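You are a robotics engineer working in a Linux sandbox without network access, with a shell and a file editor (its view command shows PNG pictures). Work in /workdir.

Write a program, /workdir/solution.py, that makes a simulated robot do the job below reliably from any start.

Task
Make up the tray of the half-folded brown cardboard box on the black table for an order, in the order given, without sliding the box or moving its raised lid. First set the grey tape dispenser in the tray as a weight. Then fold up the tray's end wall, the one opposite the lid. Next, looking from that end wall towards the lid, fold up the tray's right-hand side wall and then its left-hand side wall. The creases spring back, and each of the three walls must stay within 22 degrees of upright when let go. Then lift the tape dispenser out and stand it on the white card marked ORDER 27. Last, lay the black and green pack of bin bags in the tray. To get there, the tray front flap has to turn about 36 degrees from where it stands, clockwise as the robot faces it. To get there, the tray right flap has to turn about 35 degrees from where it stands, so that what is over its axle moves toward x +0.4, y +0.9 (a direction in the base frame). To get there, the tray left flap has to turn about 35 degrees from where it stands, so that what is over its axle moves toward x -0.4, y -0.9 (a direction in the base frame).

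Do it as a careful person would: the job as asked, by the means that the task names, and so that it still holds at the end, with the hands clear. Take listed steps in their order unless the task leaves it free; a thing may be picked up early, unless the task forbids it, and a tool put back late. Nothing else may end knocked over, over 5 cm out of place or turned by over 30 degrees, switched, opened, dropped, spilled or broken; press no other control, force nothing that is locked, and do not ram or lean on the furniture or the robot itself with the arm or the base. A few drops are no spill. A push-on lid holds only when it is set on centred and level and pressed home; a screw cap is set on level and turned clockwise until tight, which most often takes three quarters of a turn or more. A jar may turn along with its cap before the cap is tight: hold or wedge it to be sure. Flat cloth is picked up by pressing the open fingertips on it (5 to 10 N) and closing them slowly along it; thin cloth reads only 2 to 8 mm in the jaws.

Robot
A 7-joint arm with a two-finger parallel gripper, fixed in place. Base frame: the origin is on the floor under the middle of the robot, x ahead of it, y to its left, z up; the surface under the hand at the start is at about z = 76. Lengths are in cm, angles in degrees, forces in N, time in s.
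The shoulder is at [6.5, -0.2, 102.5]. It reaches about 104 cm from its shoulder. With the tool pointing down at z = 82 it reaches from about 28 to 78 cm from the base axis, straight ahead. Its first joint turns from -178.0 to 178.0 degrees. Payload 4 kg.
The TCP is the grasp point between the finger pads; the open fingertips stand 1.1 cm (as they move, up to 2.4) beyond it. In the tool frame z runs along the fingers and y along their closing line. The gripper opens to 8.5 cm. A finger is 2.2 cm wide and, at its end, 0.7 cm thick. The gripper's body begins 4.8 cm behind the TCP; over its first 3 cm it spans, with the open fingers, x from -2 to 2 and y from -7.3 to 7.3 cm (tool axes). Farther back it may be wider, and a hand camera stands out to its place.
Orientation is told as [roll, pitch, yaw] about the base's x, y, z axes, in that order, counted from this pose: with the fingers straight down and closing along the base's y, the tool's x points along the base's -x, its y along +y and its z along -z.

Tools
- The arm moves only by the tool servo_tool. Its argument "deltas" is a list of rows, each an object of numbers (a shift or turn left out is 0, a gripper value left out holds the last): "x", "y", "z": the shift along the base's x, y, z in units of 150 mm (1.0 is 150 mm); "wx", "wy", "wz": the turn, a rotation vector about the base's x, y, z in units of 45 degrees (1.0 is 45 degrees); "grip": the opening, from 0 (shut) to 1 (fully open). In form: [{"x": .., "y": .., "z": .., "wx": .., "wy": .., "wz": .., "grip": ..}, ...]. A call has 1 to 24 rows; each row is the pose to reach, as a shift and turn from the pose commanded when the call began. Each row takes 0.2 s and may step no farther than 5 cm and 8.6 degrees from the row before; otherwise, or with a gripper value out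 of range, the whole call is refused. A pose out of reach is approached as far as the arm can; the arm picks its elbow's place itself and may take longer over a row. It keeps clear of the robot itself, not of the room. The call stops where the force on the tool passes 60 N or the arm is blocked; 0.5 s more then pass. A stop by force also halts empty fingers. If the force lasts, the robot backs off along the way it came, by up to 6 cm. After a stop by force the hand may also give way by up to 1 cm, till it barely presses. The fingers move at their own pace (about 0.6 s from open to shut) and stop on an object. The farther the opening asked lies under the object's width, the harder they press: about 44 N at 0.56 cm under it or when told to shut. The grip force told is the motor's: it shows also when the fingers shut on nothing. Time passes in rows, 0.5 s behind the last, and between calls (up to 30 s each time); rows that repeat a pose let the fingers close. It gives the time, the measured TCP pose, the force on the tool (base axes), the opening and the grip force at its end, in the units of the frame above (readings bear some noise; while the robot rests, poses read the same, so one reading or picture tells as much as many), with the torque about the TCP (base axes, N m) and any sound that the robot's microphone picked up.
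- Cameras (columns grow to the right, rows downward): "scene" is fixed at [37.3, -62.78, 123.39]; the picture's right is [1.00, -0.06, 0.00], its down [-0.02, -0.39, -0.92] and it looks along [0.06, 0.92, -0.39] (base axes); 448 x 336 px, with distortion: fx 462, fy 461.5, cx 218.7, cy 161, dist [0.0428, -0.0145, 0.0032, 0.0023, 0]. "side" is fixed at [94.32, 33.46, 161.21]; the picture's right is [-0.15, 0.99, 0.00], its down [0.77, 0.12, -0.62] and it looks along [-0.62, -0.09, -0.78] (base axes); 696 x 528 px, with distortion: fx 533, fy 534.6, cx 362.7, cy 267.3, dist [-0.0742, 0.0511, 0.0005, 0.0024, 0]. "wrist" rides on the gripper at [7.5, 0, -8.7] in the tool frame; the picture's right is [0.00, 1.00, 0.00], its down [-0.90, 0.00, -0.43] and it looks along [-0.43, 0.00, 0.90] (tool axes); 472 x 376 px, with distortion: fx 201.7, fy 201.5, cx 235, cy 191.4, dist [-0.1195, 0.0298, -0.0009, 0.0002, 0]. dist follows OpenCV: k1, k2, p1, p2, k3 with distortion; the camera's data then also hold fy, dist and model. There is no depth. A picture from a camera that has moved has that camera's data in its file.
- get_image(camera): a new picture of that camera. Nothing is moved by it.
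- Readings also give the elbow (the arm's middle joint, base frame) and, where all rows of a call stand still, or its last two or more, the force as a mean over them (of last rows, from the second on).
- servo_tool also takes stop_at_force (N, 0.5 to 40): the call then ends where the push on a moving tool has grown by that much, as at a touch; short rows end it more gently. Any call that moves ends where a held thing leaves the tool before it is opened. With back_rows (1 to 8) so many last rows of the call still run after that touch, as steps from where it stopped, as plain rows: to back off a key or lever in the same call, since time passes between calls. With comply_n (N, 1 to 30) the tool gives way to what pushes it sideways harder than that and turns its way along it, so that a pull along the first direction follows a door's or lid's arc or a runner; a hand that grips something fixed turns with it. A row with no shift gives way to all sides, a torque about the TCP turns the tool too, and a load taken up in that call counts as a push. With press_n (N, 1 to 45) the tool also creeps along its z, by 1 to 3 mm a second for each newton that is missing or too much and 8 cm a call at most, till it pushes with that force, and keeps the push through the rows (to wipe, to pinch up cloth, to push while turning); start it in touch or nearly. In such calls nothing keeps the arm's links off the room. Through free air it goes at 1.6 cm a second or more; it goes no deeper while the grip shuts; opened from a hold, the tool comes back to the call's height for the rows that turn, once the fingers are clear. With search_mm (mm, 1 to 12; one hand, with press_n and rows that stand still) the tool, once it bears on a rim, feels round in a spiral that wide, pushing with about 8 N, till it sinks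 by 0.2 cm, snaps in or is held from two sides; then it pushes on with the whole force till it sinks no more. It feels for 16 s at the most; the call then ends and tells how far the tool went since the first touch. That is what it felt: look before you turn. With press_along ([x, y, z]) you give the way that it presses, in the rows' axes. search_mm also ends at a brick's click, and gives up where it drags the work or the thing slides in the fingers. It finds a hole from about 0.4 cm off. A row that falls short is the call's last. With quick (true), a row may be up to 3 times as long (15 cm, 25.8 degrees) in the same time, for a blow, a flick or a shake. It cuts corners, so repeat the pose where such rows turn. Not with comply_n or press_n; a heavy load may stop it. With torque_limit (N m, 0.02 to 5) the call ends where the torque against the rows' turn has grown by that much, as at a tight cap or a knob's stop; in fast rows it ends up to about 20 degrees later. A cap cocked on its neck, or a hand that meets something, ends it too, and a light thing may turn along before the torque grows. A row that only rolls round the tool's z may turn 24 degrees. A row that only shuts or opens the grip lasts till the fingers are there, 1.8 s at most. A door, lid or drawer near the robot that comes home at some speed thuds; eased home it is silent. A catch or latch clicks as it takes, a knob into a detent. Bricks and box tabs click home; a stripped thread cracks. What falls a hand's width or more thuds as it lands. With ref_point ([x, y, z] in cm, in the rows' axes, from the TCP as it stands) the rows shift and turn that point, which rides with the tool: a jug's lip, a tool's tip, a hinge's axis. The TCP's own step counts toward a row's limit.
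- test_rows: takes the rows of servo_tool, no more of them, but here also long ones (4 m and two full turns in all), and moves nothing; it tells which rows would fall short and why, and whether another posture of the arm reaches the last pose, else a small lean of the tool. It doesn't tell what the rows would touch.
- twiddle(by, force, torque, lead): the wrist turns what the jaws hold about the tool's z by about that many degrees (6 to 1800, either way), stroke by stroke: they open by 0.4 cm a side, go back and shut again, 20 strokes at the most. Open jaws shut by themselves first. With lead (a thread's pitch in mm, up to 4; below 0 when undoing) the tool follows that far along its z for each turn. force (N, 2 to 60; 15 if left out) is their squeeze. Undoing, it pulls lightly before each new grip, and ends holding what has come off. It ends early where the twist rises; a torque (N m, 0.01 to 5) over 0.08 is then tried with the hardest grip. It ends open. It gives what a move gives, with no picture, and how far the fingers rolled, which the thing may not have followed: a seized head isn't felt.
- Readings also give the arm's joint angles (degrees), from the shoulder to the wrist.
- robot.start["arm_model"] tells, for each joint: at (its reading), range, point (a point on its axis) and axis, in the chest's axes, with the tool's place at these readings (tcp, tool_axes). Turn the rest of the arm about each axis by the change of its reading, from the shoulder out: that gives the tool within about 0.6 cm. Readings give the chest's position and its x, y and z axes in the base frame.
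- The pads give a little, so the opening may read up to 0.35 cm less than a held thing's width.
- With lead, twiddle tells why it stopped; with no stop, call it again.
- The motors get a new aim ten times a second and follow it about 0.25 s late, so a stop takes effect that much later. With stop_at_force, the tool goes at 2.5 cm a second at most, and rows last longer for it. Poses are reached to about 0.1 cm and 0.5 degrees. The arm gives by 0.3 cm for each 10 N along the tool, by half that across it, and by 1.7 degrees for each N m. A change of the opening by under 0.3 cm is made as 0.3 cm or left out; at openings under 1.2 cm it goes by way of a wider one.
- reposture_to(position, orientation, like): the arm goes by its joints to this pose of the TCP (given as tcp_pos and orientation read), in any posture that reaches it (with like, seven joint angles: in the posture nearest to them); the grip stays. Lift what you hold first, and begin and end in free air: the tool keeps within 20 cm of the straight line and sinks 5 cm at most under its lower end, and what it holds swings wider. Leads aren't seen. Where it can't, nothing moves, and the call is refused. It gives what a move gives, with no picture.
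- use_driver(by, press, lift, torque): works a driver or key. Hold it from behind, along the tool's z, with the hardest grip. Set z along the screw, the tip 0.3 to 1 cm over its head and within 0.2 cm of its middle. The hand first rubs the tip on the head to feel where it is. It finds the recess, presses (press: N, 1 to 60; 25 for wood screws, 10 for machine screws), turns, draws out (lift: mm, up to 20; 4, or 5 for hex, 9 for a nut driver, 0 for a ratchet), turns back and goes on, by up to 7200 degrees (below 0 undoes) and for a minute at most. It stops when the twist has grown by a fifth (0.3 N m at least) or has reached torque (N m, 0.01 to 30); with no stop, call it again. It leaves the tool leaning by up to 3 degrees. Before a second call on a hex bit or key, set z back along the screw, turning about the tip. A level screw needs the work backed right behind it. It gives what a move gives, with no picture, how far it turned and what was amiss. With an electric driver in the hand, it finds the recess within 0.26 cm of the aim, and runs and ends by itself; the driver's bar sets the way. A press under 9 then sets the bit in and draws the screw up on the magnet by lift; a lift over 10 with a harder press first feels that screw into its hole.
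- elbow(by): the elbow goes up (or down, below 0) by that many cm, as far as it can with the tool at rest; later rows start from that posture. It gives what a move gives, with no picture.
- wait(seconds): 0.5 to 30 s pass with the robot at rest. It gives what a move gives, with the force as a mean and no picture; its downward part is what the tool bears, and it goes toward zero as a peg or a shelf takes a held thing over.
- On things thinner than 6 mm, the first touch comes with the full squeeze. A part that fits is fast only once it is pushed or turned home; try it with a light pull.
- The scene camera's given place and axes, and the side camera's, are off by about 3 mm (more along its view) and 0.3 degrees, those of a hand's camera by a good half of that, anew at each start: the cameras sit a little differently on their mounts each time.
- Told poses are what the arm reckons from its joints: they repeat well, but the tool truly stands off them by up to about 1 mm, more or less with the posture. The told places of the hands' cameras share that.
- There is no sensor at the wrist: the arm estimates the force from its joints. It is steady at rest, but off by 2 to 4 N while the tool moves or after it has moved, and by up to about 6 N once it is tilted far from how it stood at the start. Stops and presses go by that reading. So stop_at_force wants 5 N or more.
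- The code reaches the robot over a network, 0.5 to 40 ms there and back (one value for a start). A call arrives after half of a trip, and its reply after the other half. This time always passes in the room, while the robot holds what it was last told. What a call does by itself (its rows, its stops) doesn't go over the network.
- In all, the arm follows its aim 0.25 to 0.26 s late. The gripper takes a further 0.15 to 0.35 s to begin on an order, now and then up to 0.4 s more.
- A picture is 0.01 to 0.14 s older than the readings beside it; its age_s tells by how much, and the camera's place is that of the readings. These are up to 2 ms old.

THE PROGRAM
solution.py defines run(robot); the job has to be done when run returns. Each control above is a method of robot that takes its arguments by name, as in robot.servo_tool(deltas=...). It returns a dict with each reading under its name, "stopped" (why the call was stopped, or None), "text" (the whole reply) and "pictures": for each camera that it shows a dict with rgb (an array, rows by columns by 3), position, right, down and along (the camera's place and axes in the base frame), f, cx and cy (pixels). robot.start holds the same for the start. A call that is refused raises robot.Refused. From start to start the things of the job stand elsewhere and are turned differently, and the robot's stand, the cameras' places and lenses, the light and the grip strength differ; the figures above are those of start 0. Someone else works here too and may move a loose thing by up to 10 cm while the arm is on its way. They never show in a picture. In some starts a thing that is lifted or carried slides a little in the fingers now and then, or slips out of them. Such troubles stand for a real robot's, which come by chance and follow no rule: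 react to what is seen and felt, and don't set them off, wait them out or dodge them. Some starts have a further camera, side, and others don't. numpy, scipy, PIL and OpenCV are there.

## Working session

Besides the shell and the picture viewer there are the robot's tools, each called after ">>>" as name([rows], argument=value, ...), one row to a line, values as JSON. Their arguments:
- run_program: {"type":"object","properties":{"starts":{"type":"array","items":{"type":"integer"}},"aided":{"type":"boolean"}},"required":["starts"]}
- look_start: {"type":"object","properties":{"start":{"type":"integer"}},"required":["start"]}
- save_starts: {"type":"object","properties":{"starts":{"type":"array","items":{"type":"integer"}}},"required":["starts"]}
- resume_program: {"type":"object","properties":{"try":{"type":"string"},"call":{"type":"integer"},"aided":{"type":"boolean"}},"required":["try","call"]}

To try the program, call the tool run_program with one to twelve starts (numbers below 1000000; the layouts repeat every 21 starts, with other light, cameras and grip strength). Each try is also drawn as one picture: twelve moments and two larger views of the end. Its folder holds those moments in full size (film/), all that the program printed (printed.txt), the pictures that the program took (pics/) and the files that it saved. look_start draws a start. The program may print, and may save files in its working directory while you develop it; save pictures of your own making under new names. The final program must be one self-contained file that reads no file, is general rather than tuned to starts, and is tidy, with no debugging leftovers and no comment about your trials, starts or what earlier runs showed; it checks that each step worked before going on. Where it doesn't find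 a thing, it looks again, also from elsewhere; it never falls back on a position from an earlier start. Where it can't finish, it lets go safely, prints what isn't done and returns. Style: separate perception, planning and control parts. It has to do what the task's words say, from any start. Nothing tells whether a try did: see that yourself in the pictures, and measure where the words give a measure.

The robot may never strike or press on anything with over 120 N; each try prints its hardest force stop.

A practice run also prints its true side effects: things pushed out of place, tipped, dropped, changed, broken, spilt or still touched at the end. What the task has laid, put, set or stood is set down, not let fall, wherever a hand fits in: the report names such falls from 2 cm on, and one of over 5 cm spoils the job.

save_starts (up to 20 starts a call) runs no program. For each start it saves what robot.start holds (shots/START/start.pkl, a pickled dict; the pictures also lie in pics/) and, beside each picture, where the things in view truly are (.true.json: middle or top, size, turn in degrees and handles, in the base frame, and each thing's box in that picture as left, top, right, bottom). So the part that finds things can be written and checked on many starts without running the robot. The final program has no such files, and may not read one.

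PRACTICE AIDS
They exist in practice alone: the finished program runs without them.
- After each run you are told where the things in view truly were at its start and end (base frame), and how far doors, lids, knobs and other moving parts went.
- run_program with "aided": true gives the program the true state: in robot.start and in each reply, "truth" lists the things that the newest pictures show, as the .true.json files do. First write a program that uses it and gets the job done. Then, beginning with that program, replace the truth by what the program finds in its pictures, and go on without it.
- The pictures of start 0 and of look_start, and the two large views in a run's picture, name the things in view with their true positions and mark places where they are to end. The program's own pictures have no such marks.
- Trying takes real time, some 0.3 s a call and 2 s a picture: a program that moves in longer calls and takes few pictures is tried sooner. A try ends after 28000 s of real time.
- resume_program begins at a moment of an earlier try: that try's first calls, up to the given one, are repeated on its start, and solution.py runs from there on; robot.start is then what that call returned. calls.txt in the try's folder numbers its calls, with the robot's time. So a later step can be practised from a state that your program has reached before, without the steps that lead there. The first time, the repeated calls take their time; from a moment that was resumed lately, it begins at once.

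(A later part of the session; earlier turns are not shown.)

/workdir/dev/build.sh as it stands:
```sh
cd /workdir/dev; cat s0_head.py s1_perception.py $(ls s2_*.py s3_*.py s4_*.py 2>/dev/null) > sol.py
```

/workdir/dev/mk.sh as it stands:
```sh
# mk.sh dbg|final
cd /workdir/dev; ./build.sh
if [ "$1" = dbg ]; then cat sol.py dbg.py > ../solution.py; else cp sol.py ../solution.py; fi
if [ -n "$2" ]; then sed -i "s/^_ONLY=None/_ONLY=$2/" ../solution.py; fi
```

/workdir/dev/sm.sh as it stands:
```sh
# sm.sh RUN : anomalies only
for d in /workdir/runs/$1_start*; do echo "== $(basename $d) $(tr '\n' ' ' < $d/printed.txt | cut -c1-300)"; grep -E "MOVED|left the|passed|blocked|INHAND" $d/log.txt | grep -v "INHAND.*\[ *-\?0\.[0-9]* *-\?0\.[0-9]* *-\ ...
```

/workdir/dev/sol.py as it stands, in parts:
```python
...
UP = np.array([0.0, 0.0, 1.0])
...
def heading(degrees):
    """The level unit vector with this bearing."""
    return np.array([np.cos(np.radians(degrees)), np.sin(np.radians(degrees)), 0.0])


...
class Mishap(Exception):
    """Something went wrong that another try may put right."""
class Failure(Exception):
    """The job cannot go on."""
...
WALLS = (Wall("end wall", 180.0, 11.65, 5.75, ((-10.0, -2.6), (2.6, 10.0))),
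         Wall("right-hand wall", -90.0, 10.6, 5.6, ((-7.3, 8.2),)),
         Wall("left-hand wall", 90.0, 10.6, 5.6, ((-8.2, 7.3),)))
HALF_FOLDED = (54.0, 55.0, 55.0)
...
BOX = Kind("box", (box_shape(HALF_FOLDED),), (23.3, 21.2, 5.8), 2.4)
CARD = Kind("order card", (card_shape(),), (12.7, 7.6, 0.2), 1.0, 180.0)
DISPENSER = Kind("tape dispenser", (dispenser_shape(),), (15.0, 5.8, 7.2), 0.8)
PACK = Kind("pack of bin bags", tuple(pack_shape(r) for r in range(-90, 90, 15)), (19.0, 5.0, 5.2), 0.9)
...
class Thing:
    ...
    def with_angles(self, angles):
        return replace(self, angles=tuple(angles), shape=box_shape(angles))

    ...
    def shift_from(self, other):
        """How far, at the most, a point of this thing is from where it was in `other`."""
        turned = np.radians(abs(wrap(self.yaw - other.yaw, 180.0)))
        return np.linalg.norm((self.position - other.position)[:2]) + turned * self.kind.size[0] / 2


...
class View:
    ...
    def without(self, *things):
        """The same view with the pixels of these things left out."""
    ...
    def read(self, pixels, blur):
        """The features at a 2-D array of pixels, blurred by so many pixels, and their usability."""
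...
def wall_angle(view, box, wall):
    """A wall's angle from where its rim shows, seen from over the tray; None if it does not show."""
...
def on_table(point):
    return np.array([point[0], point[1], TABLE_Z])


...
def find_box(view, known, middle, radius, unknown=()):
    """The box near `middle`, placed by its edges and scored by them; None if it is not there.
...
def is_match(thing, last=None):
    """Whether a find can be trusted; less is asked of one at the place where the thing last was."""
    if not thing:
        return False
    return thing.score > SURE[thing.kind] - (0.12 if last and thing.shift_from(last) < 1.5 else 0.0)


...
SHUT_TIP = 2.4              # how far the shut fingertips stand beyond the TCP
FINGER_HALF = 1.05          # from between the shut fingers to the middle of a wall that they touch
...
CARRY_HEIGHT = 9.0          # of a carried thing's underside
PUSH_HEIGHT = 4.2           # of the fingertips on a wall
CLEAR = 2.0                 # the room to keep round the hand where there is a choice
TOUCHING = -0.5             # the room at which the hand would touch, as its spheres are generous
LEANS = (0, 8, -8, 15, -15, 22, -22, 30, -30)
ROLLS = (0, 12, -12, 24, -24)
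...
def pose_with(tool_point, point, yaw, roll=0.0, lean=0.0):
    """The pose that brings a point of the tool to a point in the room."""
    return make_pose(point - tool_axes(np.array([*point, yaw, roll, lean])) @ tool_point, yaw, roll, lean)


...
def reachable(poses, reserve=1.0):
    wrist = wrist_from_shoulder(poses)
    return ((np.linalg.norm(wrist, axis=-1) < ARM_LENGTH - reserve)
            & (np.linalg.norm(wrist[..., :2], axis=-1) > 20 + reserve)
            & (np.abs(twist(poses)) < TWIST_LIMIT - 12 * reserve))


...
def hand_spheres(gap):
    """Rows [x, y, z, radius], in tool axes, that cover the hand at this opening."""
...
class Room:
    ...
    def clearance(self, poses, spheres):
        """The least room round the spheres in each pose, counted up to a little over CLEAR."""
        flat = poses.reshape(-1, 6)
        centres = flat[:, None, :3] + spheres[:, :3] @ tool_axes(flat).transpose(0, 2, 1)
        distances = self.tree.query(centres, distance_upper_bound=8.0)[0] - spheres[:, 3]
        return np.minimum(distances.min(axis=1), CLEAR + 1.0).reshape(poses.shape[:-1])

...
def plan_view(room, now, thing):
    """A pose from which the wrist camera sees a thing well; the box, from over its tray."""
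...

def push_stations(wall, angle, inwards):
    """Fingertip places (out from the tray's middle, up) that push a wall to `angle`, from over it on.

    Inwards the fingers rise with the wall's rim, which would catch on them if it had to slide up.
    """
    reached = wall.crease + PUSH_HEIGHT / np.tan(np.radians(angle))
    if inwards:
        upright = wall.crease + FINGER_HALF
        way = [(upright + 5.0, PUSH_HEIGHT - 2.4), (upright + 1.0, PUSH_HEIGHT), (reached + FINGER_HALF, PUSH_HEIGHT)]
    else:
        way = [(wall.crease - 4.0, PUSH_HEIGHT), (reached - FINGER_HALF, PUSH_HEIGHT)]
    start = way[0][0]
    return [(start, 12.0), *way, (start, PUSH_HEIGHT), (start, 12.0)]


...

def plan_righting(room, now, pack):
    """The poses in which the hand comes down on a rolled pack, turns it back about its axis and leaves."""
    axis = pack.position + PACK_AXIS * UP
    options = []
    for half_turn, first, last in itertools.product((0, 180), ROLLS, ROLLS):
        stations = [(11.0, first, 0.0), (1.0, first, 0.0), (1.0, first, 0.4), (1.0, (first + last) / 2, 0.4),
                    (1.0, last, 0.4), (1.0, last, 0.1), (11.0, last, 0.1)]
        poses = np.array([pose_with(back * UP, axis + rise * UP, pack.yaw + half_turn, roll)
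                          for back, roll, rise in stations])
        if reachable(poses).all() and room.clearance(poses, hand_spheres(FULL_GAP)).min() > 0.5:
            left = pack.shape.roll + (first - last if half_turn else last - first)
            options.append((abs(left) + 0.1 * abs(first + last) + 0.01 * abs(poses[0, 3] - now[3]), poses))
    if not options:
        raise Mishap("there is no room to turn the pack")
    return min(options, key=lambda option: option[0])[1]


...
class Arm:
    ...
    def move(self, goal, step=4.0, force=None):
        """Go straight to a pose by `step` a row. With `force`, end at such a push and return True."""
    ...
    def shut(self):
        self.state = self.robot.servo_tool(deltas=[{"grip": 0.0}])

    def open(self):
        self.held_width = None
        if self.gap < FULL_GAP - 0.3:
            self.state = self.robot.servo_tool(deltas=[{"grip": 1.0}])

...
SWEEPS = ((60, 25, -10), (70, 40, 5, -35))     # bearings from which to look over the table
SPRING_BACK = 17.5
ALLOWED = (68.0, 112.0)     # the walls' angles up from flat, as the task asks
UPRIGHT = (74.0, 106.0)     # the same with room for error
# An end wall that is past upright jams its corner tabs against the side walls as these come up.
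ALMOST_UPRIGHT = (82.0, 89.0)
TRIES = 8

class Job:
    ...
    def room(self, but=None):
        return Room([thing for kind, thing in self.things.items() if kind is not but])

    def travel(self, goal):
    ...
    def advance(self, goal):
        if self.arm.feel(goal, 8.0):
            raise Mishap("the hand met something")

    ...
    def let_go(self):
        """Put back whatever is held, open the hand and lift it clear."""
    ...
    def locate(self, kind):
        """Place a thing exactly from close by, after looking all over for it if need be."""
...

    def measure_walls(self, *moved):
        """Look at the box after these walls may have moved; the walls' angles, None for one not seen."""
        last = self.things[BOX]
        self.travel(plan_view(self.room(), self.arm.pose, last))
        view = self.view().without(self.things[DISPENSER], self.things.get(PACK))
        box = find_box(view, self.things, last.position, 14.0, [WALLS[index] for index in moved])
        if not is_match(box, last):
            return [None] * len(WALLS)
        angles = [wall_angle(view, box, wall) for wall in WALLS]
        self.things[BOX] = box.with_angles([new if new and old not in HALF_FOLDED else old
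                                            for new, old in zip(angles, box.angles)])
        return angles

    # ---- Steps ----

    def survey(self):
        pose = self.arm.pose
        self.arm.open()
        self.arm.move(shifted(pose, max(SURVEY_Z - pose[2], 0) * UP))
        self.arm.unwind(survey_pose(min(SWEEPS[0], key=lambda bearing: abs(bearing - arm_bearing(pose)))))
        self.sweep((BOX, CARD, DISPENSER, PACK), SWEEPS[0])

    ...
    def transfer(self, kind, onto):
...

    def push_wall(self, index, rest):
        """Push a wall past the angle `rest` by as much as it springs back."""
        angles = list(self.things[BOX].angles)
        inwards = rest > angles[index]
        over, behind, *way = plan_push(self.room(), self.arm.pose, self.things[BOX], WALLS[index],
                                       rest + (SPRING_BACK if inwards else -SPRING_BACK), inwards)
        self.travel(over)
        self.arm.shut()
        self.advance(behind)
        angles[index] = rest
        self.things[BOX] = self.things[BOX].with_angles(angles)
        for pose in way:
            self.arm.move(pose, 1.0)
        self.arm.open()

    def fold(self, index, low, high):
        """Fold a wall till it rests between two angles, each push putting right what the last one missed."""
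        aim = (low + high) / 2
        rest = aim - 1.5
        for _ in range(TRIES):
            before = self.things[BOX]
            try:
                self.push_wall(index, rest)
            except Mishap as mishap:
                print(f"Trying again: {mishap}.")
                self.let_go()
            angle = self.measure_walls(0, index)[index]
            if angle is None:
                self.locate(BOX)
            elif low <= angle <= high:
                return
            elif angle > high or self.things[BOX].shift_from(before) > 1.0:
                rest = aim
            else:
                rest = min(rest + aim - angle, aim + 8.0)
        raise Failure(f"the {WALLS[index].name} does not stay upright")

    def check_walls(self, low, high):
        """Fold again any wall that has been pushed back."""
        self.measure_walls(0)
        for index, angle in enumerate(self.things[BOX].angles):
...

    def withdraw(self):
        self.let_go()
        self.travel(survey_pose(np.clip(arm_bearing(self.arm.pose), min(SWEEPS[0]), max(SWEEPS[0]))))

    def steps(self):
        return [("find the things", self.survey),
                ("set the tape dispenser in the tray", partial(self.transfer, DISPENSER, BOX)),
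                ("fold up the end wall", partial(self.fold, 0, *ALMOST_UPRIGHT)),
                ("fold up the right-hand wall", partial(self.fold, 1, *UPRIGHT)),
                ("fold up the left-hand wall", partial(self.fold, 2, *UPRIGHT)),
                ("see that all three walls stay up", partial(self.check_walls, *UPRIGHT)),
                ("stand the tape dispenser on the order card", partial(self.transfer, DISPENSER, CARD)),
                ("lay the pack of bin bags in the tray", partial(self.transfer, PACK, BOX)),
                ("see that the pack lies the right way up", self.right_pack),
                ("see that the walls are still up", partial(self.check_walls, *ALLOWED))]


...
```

```bash
cd /workdir; bash dev/sm.sh 018; grep -n "" runs/018_start28/log.txt | sed -n '75,200p' | cut -c1-175
```

```text
== 018_start21 Done. 
[83.8, 54.9, 54.9] [79.0, 88.7, 54.9] [79.0, 88.6, 87.2] [79.0, 88.6, 87.2] [79.2, 88.4, 86.9] 
== 018_start22 Done. 
[82.7, 54.9, 54.9] [77.9, 87.7, 54.9] [77.9, 87.6, 87.9] [77.9, 87.6, 87.9] [78.0, 87.4, 87.7] 
== 018_start25 Done. 
[84.7, 54.9, 54.9] [79.9, 89.7, 54.9] [79.9, 89.6, 85.7] [79.9, 89.6, 85.7] [80.1, 89.4, 85.5] 
== 018_start26 Done. 
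[86.5, 54.9, 54.9] [81.6, 86.5, 54.9] [81.6, 86.4, 90.9] [81.6, 86.4, 90.9] [81.8, 86.2, 90.6] 
== 018_start28 Trying again: the tape dispenser is not where it was. Trying again: the thing slipped out of the fingers. Trying again: the thing slipped out of the fingers. Done. 
[ 53.6 #14] MOVED tape d [82.   2.9 79.6] -> [84.9  9.1 79.6] 47.0 0 tcp [77.71, -1.3, 85.09]
[231.7 #97] MOVED order  [38.2 45.3 76.1] -> [28.6 51.1 76.1] 139.0 180 tcp [46.06, 38.87, 88.14]
[231.7 #97] INHAND tape d [ 1.  -0.  -8.4] tilt 1 gap 0.55 at [45.9 37.9 79.7]
[231.7 #97] stop stopped in row 11: the held thing left the tool; the commanded pose is [46.06, 38.87, 88.14] F [0.1, 3.3, 0.5]
[268.9 #116] MOVED half-f [62.2 26.9 76.1] -> [62.  27.  76.1] -25.0 0 tcp [43.99, 39.83, 85.77]
[268.9 #116] INHAND tape d [ 1.4 -0.2 -5.6] tilt 13 gap 0.0 at [44.1 38.4 80.2]
[268.9 #116] stop stopped in row 5: the held thing left the tool; the commanded pose is  [43.99, 39.83, 85.77] F [3.0, 2.5, 0.0]
[270.8 #117] MOVED tape d [44.1 38.4 80.2] -> [44.9 38.6 79.7] -78.0 1 tcp [43.83, 39.8, 85.56]
[83.1, 54.9, 54.9] [78.2, 85.3, 54.9] [78.2, 85.1, 91.0] [78.2, 85.1, 91.0] [15.6, 84.6, 90.4] 
== 018_start34 Done. 
[85.5, 54.9, 54.9] [80.6, 85.9, 54.9] [80.6, 85.8, 89.8] [80.6, 85.8, 89.8] [80.8, 85.6, 89.6] 
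== 018_start37 Done. 
[85.2, 54.9, 54.9] [80.4, 89.6, 54.9] [80.4, 89.5, 87.6] [80.4, 89.5, 87.6] [80.6, 89.3, 87.4] 
== 018_start38 Done. 
[81.5, 54.9, 54.9] [83.4, 54.9, 54.9] [78.5, 88.1, 54.9] [78.5, 87.9, 93.1] [78.5, 87.9, 93.1] [78.6, 87.8, 92.9] 
75:[176.5 #67]   mv [56.3, 15.4, 82.6, -26.0, 0.0, 0.0] 1.0  flaps [83.1, 79.8, 54.9, 81.0, 64.0] at [ -0.2 -13.    6.5] [0.4, 0.9, 0.5]
76:[177.6 #68]   mv [57.3, 17.4, 82.6, -26.0, 0.0, 0.0] 1.0  flaps [78.9, 103.0, 54.9, 132.3, 64.0] at [ -0.2 -10.8   6.5] [1.4, -1.4, 0.2]
77:[179.5 #69]   mv [54.6, 11.8, 82.6, -26.0, 0.0, 0.0] 1.0  flaps [78.2, 85.3, 54.9, 114.5, 64.0] at [ -0.2 -17.    6.5] [0.8, 0.7, 0.5]
78:[181.6 #70]   mv [54.6, 11.8, 90.4, -26.0, 0.0, 0.0] 1.0  flaps [78.2, 85.3, 54.9, 114.5, 64.0] at [ -0.2 -16.9  14.3] [0.3, -0.8, -1.3]
79:[184.8 #72]   mv [60.8, 27.3, 97.5, -26.0, 0.0, 0.0] 4.0  j [31, 46, 12, 51, -9, 84, 132]
80:[184.8 #73] p19 box 0.39 err -0.2 -0.3 -0 h 22 1.2s
81:[184.8 #73] WALL (0, 1) [77.0, 83.0, 49.0] [78.2, 85.3, 54.9]
82:[187.7 #74]   mv [68.5, 42.2, 90.2, -26.2, 0.0, -22.0] 4.0  j [45, 68, 19, 21, 2, 83, 114]
83:[194.1 #76]   mv [68.5, 42.2, 80.0, -26.2, 0.0, -22.0] 0.5 8.0 flaps [78.2, 85.3, 54.9, 114.5, 64.0] at [-1.  16.4  3.9] [1.2, 1.9, -1.8]
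84:[195.6 #77]   mv [66.7, 38.6, 82.4, -26.2, 0.0, -22.0] 1.0  flaps [77.9, 85.2, 85.2, 114.5, 83.4] at [-1.  12.4  6.3] [0.0, 2.1, -1.0]
85:[196.7 #78]   mv [65.7, 36.6, 82.4, -26.2, 0.0, -22.0] 1.0  flaps [77.1, 85.2, 108.6, 114.4, 140.5] at [-1.  10.2  6.4] [1.5, 2.2, -1.8]
86:[198.6 #79]   mv [68.5, 42.2, 82.4, -26.2, 0.0, -22.0] 1.0  flaps [78.2, 85.1, 91.0, 114.4, 122.8] at [-1.  16.3  6.3] [-0.7, 0.2, -0.3]
87:[200.8 #80]   mv [68.5, 42.2, 90.2, -26.2, 0.0, -22.0] 1.0  flaps [78.2, 85.1, 91.0, 114.4, 122.8] at [-1.  16.4 14.2] [0.5, 0.8, 0.4]
88:[204.0 #82]   mv [60.9, 27.3, 97.5, -26.2, 0.0, 0.0] 4.0  j [31, 45, 12, 52, -8, 84, 132]
89:[204.0 #83] p20 box 0.37 err -0.1 -0.3 -1 h 22 1.1s
90:[204.0 #83] WALL (0, 2) [76.5, 82.5, 88.0] [78.2, 85.1, 91.0]
91:[205.9 #84]   mv [60.9, 27.3, 97.5, -26.5, 0.0, 0.0] 4.0  j [31, 46, 12, 51, -8, 84, 132]
92:[205.9 #85] p21 box 0.44 err -0.1 -0.3 0 h 21 1.2s
93:[205.9 #85] WALL (0,) [76.5, 83.0, 88.0] [78.2, 85.1, 91.0]
94:[209.6 #86]   mv [32.3, 42.7, 101.2, 25.1, 0.0, -8.0] 4.0  j [61, 23, 0, 84, 6, 67, 142]
95:[209.6 #87] p22 order car 0.81 err -0.2 -0.1 0 h 25 0.4s
96:[213.5 #88]   mv [62.2, 26.2, 93.4, -24.3, 0.0, 0.0] 4.0  j [29, 48, 11, 54, -9, 79, 136]
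97:[213.5 #89] p23 tape disp 0.79 err -0.2 -0.3 -0 h 18 1.2s
98:[219.7 #90]   mv [62.0, 26.3, 85.4, -24.3, 0.0, 0.0] 0.5 8.0 j [30, 52, 11, 62, -9, 67, 136]
99:[219.7 #91] p24 tape disp 0.77 err 0.0 -0.3 -1 h 9 1.1s
100:[221.7 #92]   mv [62.0, 26.3, 85.4, -25.3, 0.0, 0.0] 0.5 8.0 j [30, 52, 12, 62, -10, 68, 135]
101:[224.8 #93]   mv [62.0, 26.3, 79.2, -25.3, 0.0, 0.0] 0.5 8.0 j [30, 56, 11, 65, -11, 60, 136]
102:[224.8 #94] p25 tape disp 0.77 err 0.1 -0.2 -0 h 3 0.7s
103:[228.9 #96] INHAND tape d [0.2 0.1 0.5] tilt 0 gap 5.84 at [62.2 26.1 88.6]
104:[228.9 #96]   mv [62.0, 26.3, 88.2, -25.3, 0.0, 0.0] 1.5  j [30, 50, 11, 60, -9, 70, 135]
105:[231.7 #97] MOVED order  [38.2 45.3 76.1] -> [28.6 51.1 76.1] 139.0 180 tcp [46.06, 38.87, 88.14]
106:[231.7 #97] INHAND tape d [ 1.  -0.  -8.4] tilt 1 gap 0.55 at [45.9 37.9 79.7]
107:[231.7 #97] stop stopped in row 11: the held thing left the tool; the commanded pose is [46.06, 38.87, 88.14] F [0.1, 3.3, 0.5]
108:[231.7 #97]   mv [38.1, 45.1, 88.2, -134.9, 0.0, 0.0] 4.0  flaps [-0.0, 84.9, 90.8, 114.1, 122.3] at [-19.7   3.6  12. ] [0.1, 3.3, 0.5]
109:[235.3 #99]   mv [46.0, 38.9, 90.1, -98.5, 0.0, -0.1] 0.5 15.0 j [60, 42, 30, 75, -21, 68, 53]
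110:[239.3 #100]   mv [32.5, 42.5, 101.2, 25.1, 0.0, -8.0] 4.0  j [62, 23, 2, 85, 4, 66, 143]
111:[239.3 #101] p26 order car 0.85 err -0.1 0.3 -1 h 25 0.4s
112:[240.8 #102]   mv [23.6, 47.0, 101.2, 37.9, 0.0, -8.0] 4.0  j [71, 24, -2, 84, 6, 67, 143]
113:[240.8 #103] p27 order car 0.83 err -0.2 0.4 0 h 25 0.3s
114:[243.5 #104]   mv [40.3, 36.6, 101.2, 21.4, 0.0, -8.0] 4.0  j [52, 23, 5, 85, 2, 65, 153]
115:[243.5 #105] p28 tape disp 0.68 err 0.1 0.1 1 h 25 1.4s
116:[246.5 #106]   mv [40.3, 35.7, 101.2, 19.5, 0.0, -8.0] 4.0  j [52, 22, 5, 86, 2, 65, 152]
117:[246.5 #107] p29 tape disp 0.69 err 0.0 0.2 1 h 25 1.4s
118:[251.5 #108]   mv [45.1, 43.6, 92.9, -80.5, 0.0, -15.0] 4.0  j [64, 53, 29, 50, -10, 90, 56]
119:[251.5 #109] p30 tape disp 0.67 err 0.2 -0.2 -0 h 17 1.4s
120:[257.2 #110]   mv [45.2, 41.4, 85.2, -81.4, 0.0, -15.0] 0.5 8.0 j [65, 55, 29, 62, -11, 77, 57]
121:[257.2 #111] p31 tape disp 0.61 err 0.2 -0.1 2 h 9 1.2s
122:[259.9 #112]   mv [44.9, 42.5, 85.2, -78.7, 0.0, -8.0] 0.5 8.0 j [63, 51, 26, 67, -14, 70, 62]
123:[263.6 #113]   mv [45.9, 37.7, 79.0, -78.7, 0.0, -8.0] 0.5 8.0 j [60, 52, 25, 78, -15, 58, 66]
124:[263.6 #114] p32 tape disp 0.73 err 0.2 -0.3 -2 h 3 1.4s
125:[268.9 #116] MOVED half-f [62.2 26.9 76.1] -> [62.  27.  76.1] -25.0 0 tcp [43.99, 39.83, 85.77]
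126:[268.9 #116] INHAND tape d [ 1.4 -0.2 -5.6] tilt 13 gap 0.0 at [44.1 38.4 80.2]
127:[268.9 #116] stop stopped in row 5: the held thing left the tool; the commanded pose is  [43.99, 39.83, 85.77] F [3.0, 2.5, 0.0]
128:[268.9 #116]   mv [42.9, 40.7, 88.0, -78.7, 0.0, -8.0] 1.5  flaps [0.2, 84.8, 90.6, 113.9, 122.1] at [-21.7   4.    9.7] [3.0, 2.5, 0.0]
129:[270.8 #117] MOVED tape d [44.1 38.4 80.2] -> [44.9 38.6 79.7] -78.0 1 tcp [43.83, 39.8, 85.56]
130:[272.8 #118]   mv [43.8, 39.8, 89.0, -78.7, 0.0, -7.6] 0.5 15.0 j [63, 45, 25, 73, -12, 70, 62]
131:[276.5 #119]   mv [23.7, 46.8, 101.2, 39.2, 0.0, -8.0] 4.0  j [68, 23, -5, 84, 7, 66, 144]
132:[276.5 #120] p33 order car 0.82 err -0.3 0.3 -1 h 25 0.3s
133:[278.4 #121]   mv [38.3, 37.6, 101.2, 21.2, 0.0, -8.0] 4.0  j [53, 22, 2, 86, 3, 65, 150]
134:[278.4 #122] p34 tape disp 0.68 err 0.2 0.2 0 h 25 1.3s
135:[283.3 #123]   mv [44.7, 40.5, 93.1, -77.8, 0.0, -8.0] 4.0  j [62, 44, 26, 65, -11, 78, 62]
136:[283.3 #124] p35 tape disp 0.67 err 0.2 -0.2 -1 h 17 1.1s
137:[288.5 #125]   mv [44.5, 39.3, 85.2, -78.8, 0.0, -8.0] 0.5 8.0 j [62, 48, 26, 75, -13, 66, 64]
138:[288.5 #126] p36 tape disp 0.69 err 0.1 -0.2 0 h 9 1.2s
139:[290.6 #127]   mv [44.5, 39.3, 85.2, -77.9, 0.0, -8.0] 0.5 8.0 j [62, 47, 26, 75, -13, 65, 64]
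140:[293.9 #128]   mv [44.7, 38.4, 79.0, -77.9, 0.0, -8.0] 0.5 8.0 j [61, 52, 23, 79, -14, 57, 65]
141:[293.9 #129] p37 tape disp 0.75 err 0.2 -0.2 -1 h 3 1.3s
142:[298.8 #131] INHAND tape d [-0.2 -0.   0.5] tilt 1 gap 5.8 at [41.5 41.6 88.4]
143:[298.8 #131]   mv [41.7, 41.4, 88.0, -77.9, 0.0, -8.0] 1.5  j [66, 46, 25, 73, -12, 69, 60]
144:[300.4 #132]   mv [28.6, 50.7, 88.2, -42.2, 0.0, -8.0] 4.0  j [78, 44, 16, 73, -4, 66, 74]
145:[300.4 #133] p38 order car 0.46 err -4.6 15.6 83 h 12 0.4s
146:[305.4 #134] stop stopped in row 20: the force on the tool changed by as much as was ask [28.63, 50.62, 79.33] F [-0.8, -0.1, -4.9]
147:[305.4 #134]   mv [28.6, 50.7, 78.2, -42.2, 0.0, -8.0] 0.5 6.0 j [78, 51, 16, 79, -6, 55, 73]
148:[306.5 #135] stop stopped in row 3: the force on the tool changed by as much as was aske [28.61, 50.69, 79.29] F [-1.1, 1.0, -6.0]
149:[306.5 #135]   mv [28.6, 50.7, 78.2, -42.2, 0.0, -8.0] 0.5 6.0 j [78, 51, 16, 78, -6, 55, 73]
150:[309.1 #137]   mv [27.9, 51.3, 85.4, -42.2, 0.0, -8.0] 1.5  j [79, 46, 16, 75, -4, 63, 72]
151:[310.4 #138]   mv [27.1, 52.1, 93.3, -42.2, 0.0, -8.0] 2.5  j [80, 42, 17, 67, -4, 74, 72]
152:[313.2 #139]   mv [23.8, 46.9, 101.2, 37.8, 0.0, -8.0] 4.0  j [69, 23, -4, 85, 7, 66, 142]
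153:[313.2 #140] p39 tape disp 0.79 err 0.2 -0.0 -1 h 25 0.7s
154:[313.2 #140] p39 order car 0.52 err 6.7 4.6 -5 h 25 0.4s
155:[317.0 #141]   mv [60.9, 27.3, 97.5, -25.7, 0.0, 0.0] 4.0  j [32, 46, 14, 50, -10, 85, 133]
156:[317.0 #142] p40 box 0.37 err 0.0 -0.2 -0 h 21 1.3s
157:[322.9 #143]   mv [39.1, 65.1, 91.1, -134.9, 0.0, 8.0] 4.0  j [71, 64, 35, 27, -30, 86, -11]
158:[322.9 #144] p41 pack of b 0.79 err 0.2 0.3 -1 roll 15 tilt 2 h 15 1.3s
159:[328.5 #145]   mv [39.9, 65.6, 83.2, -135.7, 0.0, 8.0] 0.5 8.0 j [72, 68, 36, 33, -32, 76, -9]
160:[328.5 #146] p42 pack of b 0.81 err -0.1 0.0 0 roll 0 tilt 2 h 7 1.5s
161:[331.8 #147]   mv [40.1, 65.4, 83.2, -135.0, 0.0, 8.0] 0.5 8.0 j [72, 68, 36, 35, -32, 75, -8]
162:[334.3 #148]   mv [40.5, 65.8, 79.0, -135.0, 0.0, 8.0] 0.5 8.0 j [72, 72, 34, 34, -32, 72, -8]
163:[334.3 #149] p43 pack of b 0.78 err -0.2 0.0 0 roll 0 tilt 2 h 3 1.6s
164:[339.5 #151] INHAND roll o [ 0.2 -0.1 -0.5] tilt 1 gap 4.97 at [40.3 65.8 87.6]
165:[339.5 #151]   mv [40.5, 65.8, 88.0, -135.0, 0.0, 8.0] 1.5  j [69, 68, 34, 23, -30, 85, -12]
166:[342.5 #152] INHAND roll o [ 0.2 -0.  -0.8] tilt 2 gap 4.97 at [62.4 26.7 87.4]
167:[342.5 #152]   mv [62.6, 26.5, 88.2, -205.1, 0.0, 8.0] 4.0  j [51, 54, 51, 67, -36, 70, -29]
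168:[342.5 #153] p44 box 0.48 err 0.0 0.0 -0 h 12 1.4s
169:[348.4 #154] stop stopped in row 19: the force on the tool changed by as much as was ask [62.65, 26.4, 79.64] F [1.2, 0.7, -3.4]
170:[348.4 #154]   mv [62.6, 26.5, 78.2, -205.1, 0.0, 8.0] 0.5 6.0 j [50, 60, 48, 72, -40, 60, -27]
171:[349.4 #155] stop stopped in row 2: the force on the tool changed by as much as was aske [62.68, 26.47, 79.62] F [1.4, 0.1, -3.8]
172:[349.4 #155]   mv [62.6, 26.5, 78.2, -205.1, 0.0, 8.0] 0.5 6.0 j [50, 60, 48, 71, -40, 60, -27]
173:[351.8 #157]   mv [62.1, 26.8, 83.4, -205.1, 0.0, 8.0] 1.5  j [51, 57, 49, 71, -38, 63, -28]
174:[353.1 #158]   mv [61.1, 27.2, 91.3, -205.1, 0.0, 8.0] 2.5  j [53, 51, 53, 68, -35, 72, -31]
175:[359.2 #160]   mv [61.0, 27.5, 97.5, -25.4, 0.0, 0.0] 4.0  j [31, 46, 11, 51, -8, 84, 132]
176:[359.2 #161] p45 pack of b 0.76 err 0.3 -0.4 -1 roll 0 tilt 2 h 22 1.8s
177:[359.2 #161] p45 box 0.35 err -0.3 -0.2 -1 h 22 1.1s
178:[362.9 #162]   mv [60.6, 27.4, 97.8, -25.6, 0.0, 0.0] 4.0  j [31, 46, 11, 51, -8, 85, 132]
179:[362.9 #163] p46 box 0.45 err -0.2 -0.3 -1 h 22 1.0s
180:[362.9 #163] WALL (0,) [None, 83.5, 88.5] [15.6, 84.6, 90.4]
181:[365.4 #164]   mv [60.6, 27.5, 99.8, -25.6, -0.4, 0.0] 0.5 15.0 j [31, 45, 11, 48, -7, 88, 132]
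182:[369.6 #165]   mv [43.5, 19.0, 114.0, -153.1, 0.0, 20.0] 4.0  j [52, -1, 25, 94, 1, 66, 0]
```

View /workdir/runs/018_start28/film.png

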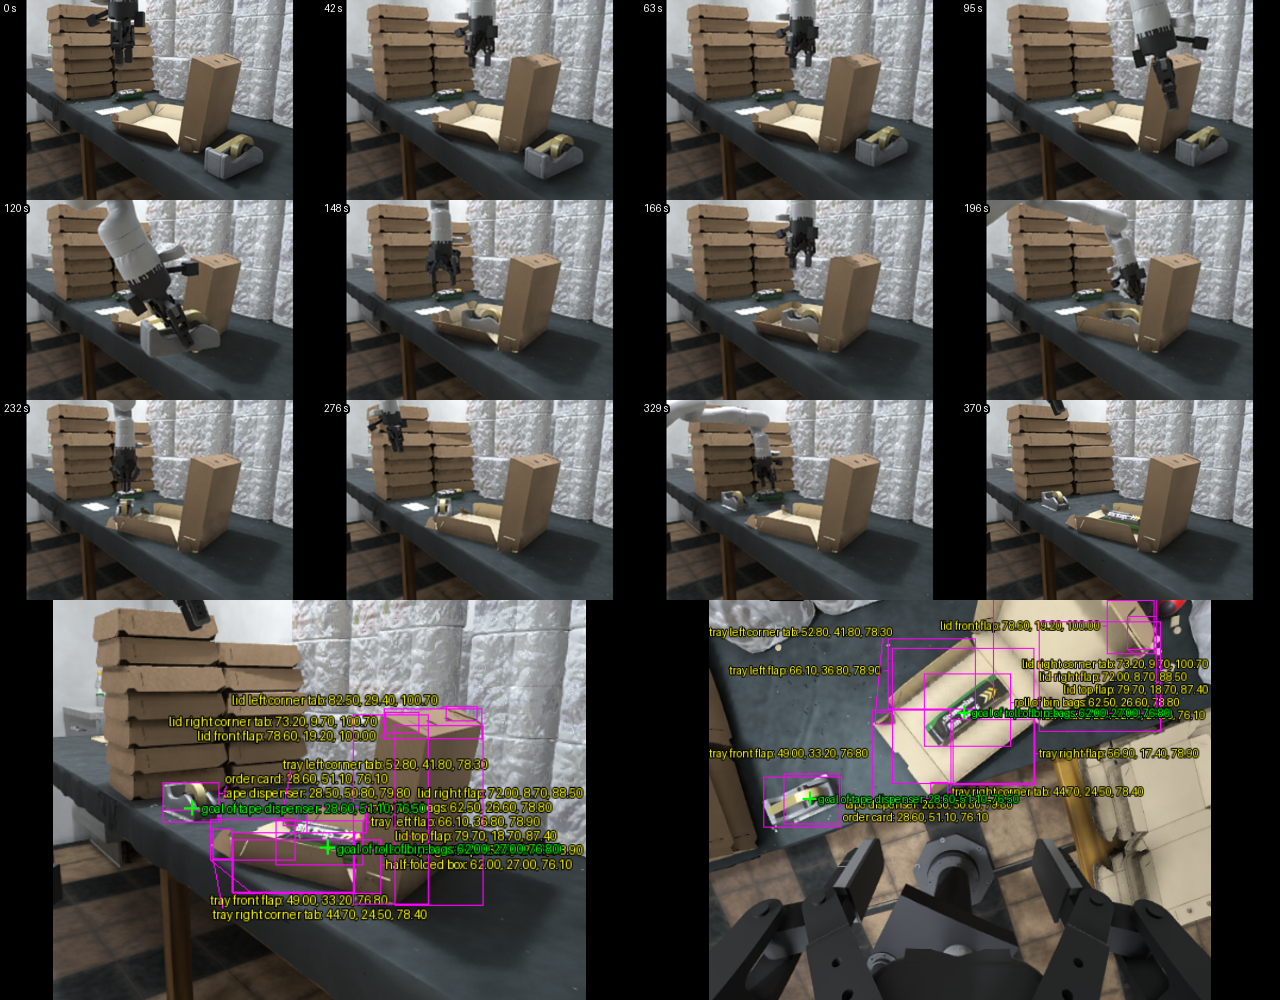

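```bash
cd /workdir; grep -h WALL runs/01[2-8]_*/log.txt | sed -E 's/.*WALL //' | python3 -c "
import sys,re,numpy as np
E=[]
for l in sys.stdin:
    m=re.findall(r'\[[^\]]*\]',l); a,b=eval(m[0]),eval(m[1])
    for i,(x,y) in enumerate(zip(a,b)):
        if y is None: continue
        if x is None: print('None',i,y)
        else: E.append((i,y,x-y))
E=np.array(E)
for i in range(3):
    for lo,hi in((40,60),(60,120)):
        e=E[(E[:,0]==i)&(E[:,1]>lo)&(E[:,1]<hi),2]
        if len(e): print(i,lo,len(e),e.mean().round(1),e.min().round(1),e.max().round(1))
"; grep -h " box " runs/01[3-8]_*/log.txt | grep -v "h 38" | awk '{for(i=1;i<=NF;i++) if($i=="box") print $(i+1)}' | sort -n | head -20 | tr '\n' ' '; python dev/sheet.py ../runs 018_start28/p46 018_start28/p28 018_start28/p21 018_start28/p33 2>&1 | tail -1; cat dev/sheet.py
```

```text
0.35 0.37 0.37 0.39 0.39 0.39 0.40 0.40 0.41 0.42 0.42 0.42 0.42 0.42 0.42 0.42 0.43 0.43 0.44 0.44 FileNotFoundError: [Errno 2] No such file or directory: '../runs/018_start28/p46.pkl'
import sys,pickle,cv2,numpy as np
def sheet(ims,out,cols=3,scale=1.3):
    h,w=ims[0].shape[:2]; ims=[cv2.resize(i,(int(w*scale),int(h*scale)),interpolation=cv2.INTER_CUBIC) for i in ims]
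    while len(ims)%cols: ims.append(np.zeros_like(ims[0]))
    cv2.imwrite(out,np.vstack([np.hstack(ims[i:i+cols]) for i in range(0,len(ims),cols)]))
if __name__=='__main__':
    run=sys.argv[1]; ims=[]
    for t in sys.argv[2:]:
        if t.endswith('.png'): im=cv2.imread(f'{run}/{t}')
        else: im=pickle.load(open(f'{run}/{t}.pkl','rb'))['pic']['rgb'][...,::-1].copy()
        cv2.putText(im,t[-16:],(5,15),0,0.5,(0,255,255),1); ims.append(im)
    sheet(ims,'/workdir/view/a.png',3,500/ims[0].shape[1])Traceback (most recent call last):
  File "<string>", line 5, in <module>
    m=re.findall(r'\[[^\]]*\]',l); a,b=eval(m[0]),eval(m[1])
                                                       ~^^^
IndexError: list index out of range
```

```bash
cd /workdir; cat > dev/ws.py <<'E'
import sys,re,numpy as np
E=[]
for l in sys.stdin:
    m=re.findall(r'\[[^\]]*\]',l)
    if len(m)<2: continue
    a,b=eval(m[-2]),eval(m[-1])
    for i,(x,y) in enumerate(zip(a,b)):
        if y is None: continue
        if x is None: print('None',i,y)
        else: E.append((i,y,x-y))
E=np.array(E)
for i in range(3):
    for lo,hi in((0,40),(40,60),(60,120)):
        e=E[(E[:,0]==i)&(E[:,1]>lo)&(E[:,1]<hi),2]
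        if len(e): print(i,lo,len(e),e.mean().round(1),e.min().round(1),e.max().round(1))
E
grep -h WALL runs/01[3-8]_*/log.txt | sed -E 's/.*WALL //' | python3 dev/ws.py; cd dev; python sheet.py ../runs 018_start28/p46 018_start28/p28 018_start28/p21
```

```text
None 0 15.6
0 60 116 0.8 -1.7 5.4
1 40 28 -1.8 -3.9 -0.4
1 60 89 -1.0 -4.2 3.6
2 40 50 -1.8 -7.4 1.1
2 60 67 -1.2 -4.2 1.8
```

View /workdir/view/a.png

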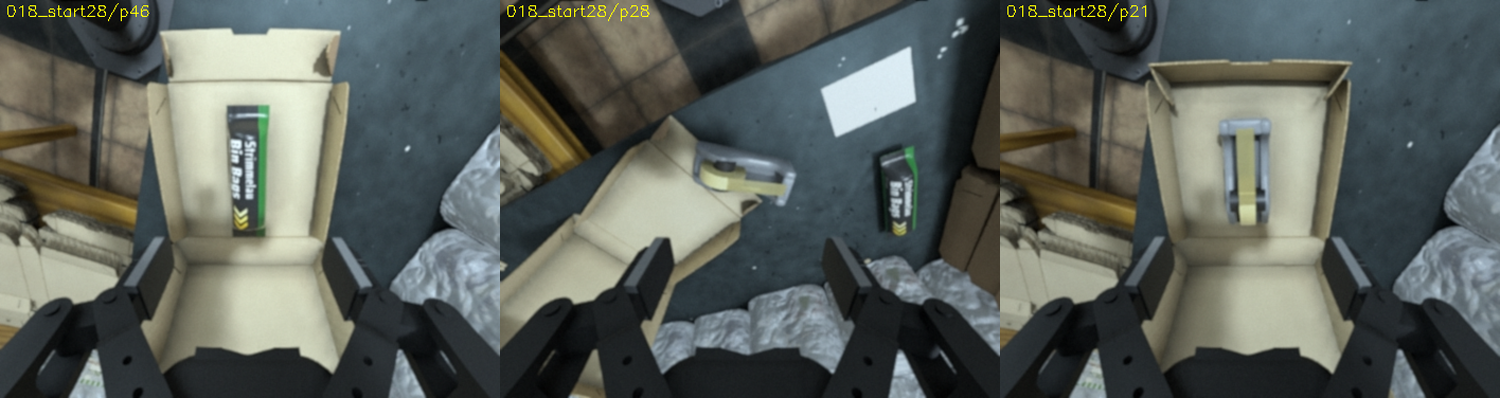

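```bash
cd /workdir/dev; cp s2_planning.py /tmp/s2.bak; cp s4_job.py /tmp/s4.bak; python - <<'E'
import re
p=open('s2_planning.py').read()
a=p.index('def push_stations'); b=p.index('def plan_righting')
p=p[:a]+'''def push_stations(angle, rest):
    """How shut fingers push a wall that stands at `angle` so that it springs back to `rest`.

    Gives their slant and their tips' places (out from the crease, up), from over the wall on.
    Inwards they rise with the wall's rim, which would catch on them if it had to slide up;
    a wall that lies low is first scooped up from under its rim.
    """
    past = rest + (SPRING_BACK if rest > angle else -SPRING_BACK)
    reached = PUSH_HEIGHT / np.tan(np.radians(past))
    if angle < LOW_WALL:
        slant, way = 40, [(8.0, 0.9), (6.2, 0.8), (4.6, 2.0), (reached + 0.6, PUSH_HEIGHT - 0.3)]
    elif rest > angle:
        slant, way = 0, [(FINGER_HALF + 5.0, PUSH_HEIGHT - 2.4), (FINGER_HALF + 1.0, PUSH_HEIGHT),
                         (reached + FINGER_HALF, PUSH_HEIGHT)]
    else:
        slant, way = 0, [(-4.0, PUSH_HEIGHT), (reached - FINGER_HALF, PUSH_HEIGHT)]
    start = way[0][0]
    return slant, [(start, 12.0), *way, (start, PUSH_HEIGHT), (start, 12.0)]


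def plan_push(room, now, box, index, rest):
    """The poses in which the shut fingers push a wall, to leave it at the angle `rest`, and draw back."""
    wall, hand = WALLS[index], hand_spheres(0.0)
    bearing = box.yaw + wall.bearing
    slant, stations = push_stations(box.angles[index], rest)
    options = []
    for side, lean, along in itertools.product((-1, 1), LEANS, (0, -2.5, 2.5, -5.5, 5.5)):
        foot = on_table(box.position) + wall.crease * heading(bearing) + along * heading(bearing + 90)
        poses = np.array([pose_with(SHUT_TIP * UP, foot + out * heading(bearing) + up * UP,
                                    bearing + 90 * side, slant * side, lean) for out, up in stations])
        if reachable(poses).all():
            least = min(room.clearance(poses, hand[hand[:, 2] < -3]).min(), room.clearance(poses[1], hand) + 1, CLEAR)
            options.append((0.1 * abs(lean) + 0.4 * abs(along) + 0.01 * abs(poses[0, 3] - now[3]) - 3 * least, poses))
    if not options:
        raise Mishap(f"the {wall.name} is out of reach")
    return min(options, key=lambda option: option[0])[1]


'''+p[b:]
p=p.replace('''PUSH_HEIGHT = 4.2           # of the fingertips on a wall
''','''PUSH_HEIGHT = 4.2           # of the fingertips on a wall
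SPRING_BACK = 17.5          # of a crease that is let go
LOW_WALL = 50.0             # under this angle a wall's rim may be too low for upright fingers
''')
open('s2_planning.py','w').write(p)

j=open('s4_job.py').read()
j=j.replace('''SPRING_BACK = 17.5
''','')
j=j.replace('''ALMOST_UPRIGHT = (82.0, 89.0)
''','''RESTS = ((82.0, 89.0), UPRIGHT, UPRIGHT)
FLATTENED = 20.0            # taken as the angle of a wall whose rim does not show above the tray
''')
a=j.index('    def measure_walls'); b=j.index('    # ---- Steps ----')
j=j[:a]+'''    def measure_walls(self, *moved):
        """Look at the box after these walls may have moved, and give the walls' angles."""
        for _ in range(3):
            last = self.things[BOX]
            self.travel(plan_view(self.room(), self.arm.pose, last))
            view = self.view().without(self.things[DISPENSER], self.things.get(PACK))
            box = find_box(view, self.things, last.position, 14.0, [WALLS[index] for index in moved])
            if is_match(box, last):
                touched = [index in moved or angle not in HALF_FOLDED for index, angle in enumerate(box.angles)]
                angles = [wall_angle(view, box, wall) or FLATTENED for wall in WALLS]
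                self.things[BOX] = box.with_angles(np.where(touched, angles, box.angles))
                return self.things[BOX].angles
            self.locate(BOX)
        raise Failure("the tray's walls cannot be made out")

    def walls_outside(self, low, high):
        return [index for index, angle in enumerate(self.measure_walls(0)) if not low <= angle <= high]

'''+j[b:]
a=j.index('    def push_wall'); b=j.index('    def withdraw')
j=j[:a]+'''    def push_wall(self, index, rest):
        """Push a wall past the angle `rest` by as much as it springs back."""
        box = self.things[BOX]
        over, behind, *way = plan_push(self.room(), self.arm.pose, box, index, rest)
        self.travel(over)
        self.arm.shut()
        self.advance(behind)
        self.things[BOX] = box.with_angles([*box.angles[:index], rest, *box.angles[index + 1:]])
        for pose in way:
            self.arm.move(pose, 1.0)
        self.arm.open()

    def fold(self, index):
        """Fold a wall till it rests upright, each push putting right what the last one missed."""
        low, high = RESTS[index]
        aim = (low + high) / 2
        rest = aim - 1.5
        for _ in range(TRIES):
            before = self.things[BOX]
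            try:
                if before.angles[index] < LOW_WALL:
                    self.push_wall(index, LOW_WALL + 2.0)
                self.push_wall(index, rest)
            except Mishap as mishap:
                print(f"Trying again: {mishap}.")
                self.let_go()
            angle = self.measure_walls(0, index)[index]
            if low <= angle <= high:
                return
            fell_short = LOW_WALL + 10 < angle < low and self.things[BOX].shift_from(before) < 1.0
            rest = min(rest + aim - angle, aim + 8.0) if fell_short else aim
        raise Failure(f"the {WALLS[index].name} does not stay upright")

    def mend_walls(self, low, high):
        """Fold again any wall that has been pushed back."""
        for index in self.walls_outside(low, high):
            self.fold(index)

    def take_weight_out(self):
        """Stand the dispenser on the card. If it knocked a wall down, it first has to be the weight again."""
        for _ in range(3):
            self.transfer(DISPENSER, CARD)
            if not self.walls_outside(*ALLOWED):
                return
            print("Trying again: a wall has been knocked down.")
            self.transfer(DISPENSER, BOX)
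            self.mend_walls(*UPRIGHT)
        raise Failure("the walls do not stay up without the weight")

'''+j[b:]
j=j.replace('partial(self.fold, 0, *ALMOST_UPRIGHT)','partial(self.fold, 0)').replace('partial(self.fold, 1, *UPRIGHT)','partial(self.fold, 1)').replace('partial(self.fold, 2, *UPRIGHT)','partial(self.fold, 2)')
j=j.replace('self.check_walls','self.mend_walls').replace('partial(self.transfer, DISPENSER, CARD))','self.take_weight_out)')
open('s4_job.py','w').write(j)
E
grep -n "plan_push\|push_stations" *.py | grep -v "^sol.py"; sed -i 's/r.say(.WALL.,i,a,/r.say("WALL",i,[float(x) for x in a],/' dbg.py; grep -n WALL dbg.py; sed -n 1,40p evp.py
```

```text
evp.py:20:        go(plan_view(room(),now,W[BOX])); p=plan_push(room(),now,W[BOX],w,107,True); print('  fold',np.r_[W[BOX].to_own(p[3,:3]),p[3,3:]]); go(p[0]); A=list(W[BOX].angles); A[i]=88; W[BOX]=W[BOX].with_angles(A)
s2_planning.py:248:def push_stations(angle, rest):
s2_planning.py:268:def plan_push(room, now, box, index, rest):
s2_planning.py:272:    slant, stations = push_stations(box.angles[index], rest)
s4_job.py:253:        over, behind, *way = plan_push(self.room(), self.arm.pose, box, index, rest)
54:    a=_mw(s,*i); r=s.arm.robot; r.say("WALL",i,[float(x) for x in a],[r.truth.get('tray %s flap'%w,{}).get('now') for w in ('front','right','left')]); return a
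from ev2 import *
from common import load
np.set_printoptions(precision=1,suppress=True,linewidth=200)
for n in map(int,sys.argv[1:]):
    s,T=load(n); W={k:Thing(k,k.shapes[0],np.array([*T[nm]['centre'][:2],76.]),T[nm]['yaw']) for nm,k in K.values()}
    room=lambda but=None:Room([t for k,t in W.items() if k is not but])
    now=survey_pose(-10); t0=time.time()
    def go(g,sp=hand_spheres(8.5),rc=0,but=None):
        global now
        t=time.time(); p=plan_path(room(but),now,g,sp,rc); now=g
        if len(p)>1: print('    via',[np.r_[W[BOX].to_own(x[:3]),x[3:]] for x in p[:-1]],'%.1fs'%(time.time()-t))
    def transfer(k,o):
        global now
        v=plan_view(room(),now,W[o]); go(v); t=time.time(); a=plan_picking(room(k),now,W[k],W[o]); b=plan_placing(room(k),W[k],a.hold,W[o])
        print(' ',k.name[:4],'view',v,'%.1fs'%(time.time()-t))
        for x in (a,b): print('     hold',x.hold,'room %.1f'%x.room,*[(y-x.hold)[:3] for y in (x.near,x.hover,x.lifted)])
        go(a.hover); now=a.lifted; go(b.lifted,loaded_spheres(W[k],a.hold),3,k); W[k]=destination(W[k],W[o]); now=b.hover
    print(n); transfer(DISPENSER,BOX)
    for i,w in enumerate(WALLS):
        go(plan_view(room(),now,W[BOX])); p=plan_push(room(),now,W[BOX],w,107,True); print('  fold',np.r_[W[BOX].to_own(p[3,:3]),p[3,3:]]); go(p[0]); A=list(W[BOX].angles); A[i]=88; W[BOX]=W[BOX].with_angles(A)
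    transfer(DISPENSER,CARD); transfer(PACK,BOX)
```

```bash
cd /workdir; sed -i 's/plan_push(room(),now,W\[BOX\],w,107,True)/plan_push(room(),now,W[BOX],i,88)/' dev/evp.py; bash dev/mk.sh dbg "[6,7,8,9]"; sed -n 114,121p runs/018_start28/calls.txt
```

```text
114 263.7 s get_image
115 266.9 s servo_tool
116 268.9 s servo_tool
117 270.8 s servo_tool
118 272.8 s servo_tool
119 276.5 s servo_tool
120 276.5 s get_image
121 278.4 s servo_tool
```

>>> resume_program(try="018_start28", call=118, aided=true)

```text
start 28: the program ran to its end; ended at 356 s after 33 calls; force stops 1, the hardest at 77 N; side effects: order card tipped; order card was pushed out of place; picture: runs/019_start28/film.png
truly, at the start (base frame, cm): tape dispenser middle [82.0, 2.9, 79.6], turned 45.0 degrees; half-folded box middle [62.2, 26.9, 76.1], turned -25.0 degrees; tray front flap middle [50.2, 32.5, 78.4], turned to 54.0 degrees (shut 90.0, open 0.0); tray right flap middle [56.6, 16.1, 78.4], turned to 55.0 degrees (shut 90.0, open 0.0); tray left flap middle [66.9, 38.2, 78.4], turned to 55.0 degrees (shut 90.0, open 0.0); order card middle [38.2, 45.3, 76.1], turned 45.0 degrees; roll of bin bags middle [40.4, 65.7, 78.6], turned 45.0 degrees; lid right corner tab middle [73.5, 9.6, 100.7], turned to 85.4 degrees (shut 85.0, open 0.0); lid right flap middle [72.3, 8.7, 88.5], turned to 73.0 degrees (shut 73.0, open 0.0); tray right corner tab middle [46.5, 22.6, 79.8], turned to 81.0 degrees (shut 90.0, open 0.0); lid front flap middle [78.9, 19.1, 100.0], turned to 74.0 degrees (shut 74.0, open 0.0); lid right back tab middle [70.3, 9.1, 77.6], turned to 87.7 degrees (shut 88.0, open 0.0); lid top flap middle [79.9, 18.6, 87.4], turned to 82.0 degrees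 (shut 82.0, open 0.0); lid back flap middle [75.6, 20.7, 76.1], turned to -0.0 degrees (shut 98.0, open 0.0); lid left corner tab middle [82.7, 29.4, 100.7], turned to 85.4 degrees (shut 85.0, open 0.0); lid left flap middle [82.6, 30.9, 88.5], turned to 73.0 degrees (shut 73.0, open 0.0)
truly, at the end (base frame, cm): tape dispenser middle [28.9, 50.8, 79.8], turned -42.0 degrees; half-folded box middle [62.0, 27.0, 76.1], turned -25.0 degrees; tray front flap middle [49.0, 33.2, 76.8], turned to 15.3 degrees (shut 90.0, open 0.0); tray right flap middle [56.9, 17.4, 78.9], turned to 84.7 degrees (shut 90.0, open 0.0); tray left flap middle [66.1, 36.8, 78.9], turned to 90.5 degrees (shut 90.0, open 0.0); order card middle [28.6, 51.1, 76.1], turned 139.0 degrees; roll of bin bags middle [40.4, 65.7, 78.6], turned 45.0 degrees; tray right corner tab middle [44.7, 24.5, 78.4], turned to 113.8 degrees (shut 90.0, open 0.0); tray left corner tab middle [52.8, 41.8, 78.3], turned to 122.0 degrees (shut 90.0, open 0.0); box lid middle [11.8, 76.3, 100.1], turned to -0.0 degrees (shut 0.0, open 98.0)
truly, parts that move: tray front flap turns from 90 (shut) to 0 (open) degrees: 54 at the start, -0.1 to 100.1 on the way, 15.3 at the end; tray right flap turns from 90 (shut) to 0 (open) degrees: 55 at the start, 54.9 to 103 on the way, 84.7 at the end; tray left flap turns from 90 (shut) to 0 (open) degrees: 55 at the start, 54.9 to 108.6 on the way, 90.5 at the end; lid right corner tab turns from 85 (shut) to 0 (open) degrees: 85.4 at the start, 85.4 to 85.4 on the way, 85.4 at the end; lid right flap turns from 73 (shut) to 0 (open) degrees: 73 at the start, 73 to 73 on the way, 73 at the end; tray right corner tab turns from 90 (shut) to 0 (open) degrees: 81 at the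 start, 81 to 132.3 on the way, 113.8 at the end; lid front flap turns from 74 (shut) to 0 (open) degrees: 74 at the start, 74 to 74 on the way, 74 at the end; lid right back tab turns from 88 (shut) to 0 (open) degrees: 87.7 at the start, 87.7 to 87.7 on the way, 87.7 at the end
Stopped, because the arm was stopped: stopped in row 5: the force on the tool passed its limit at 77 N (the readings are from after the stop); the commanded pose is now the measured one.
Not done: stand the tape dispenser on the order card; lay the pack of bin bags in the tray; see that the pack lies the right way up; see that the walls are still up.
```

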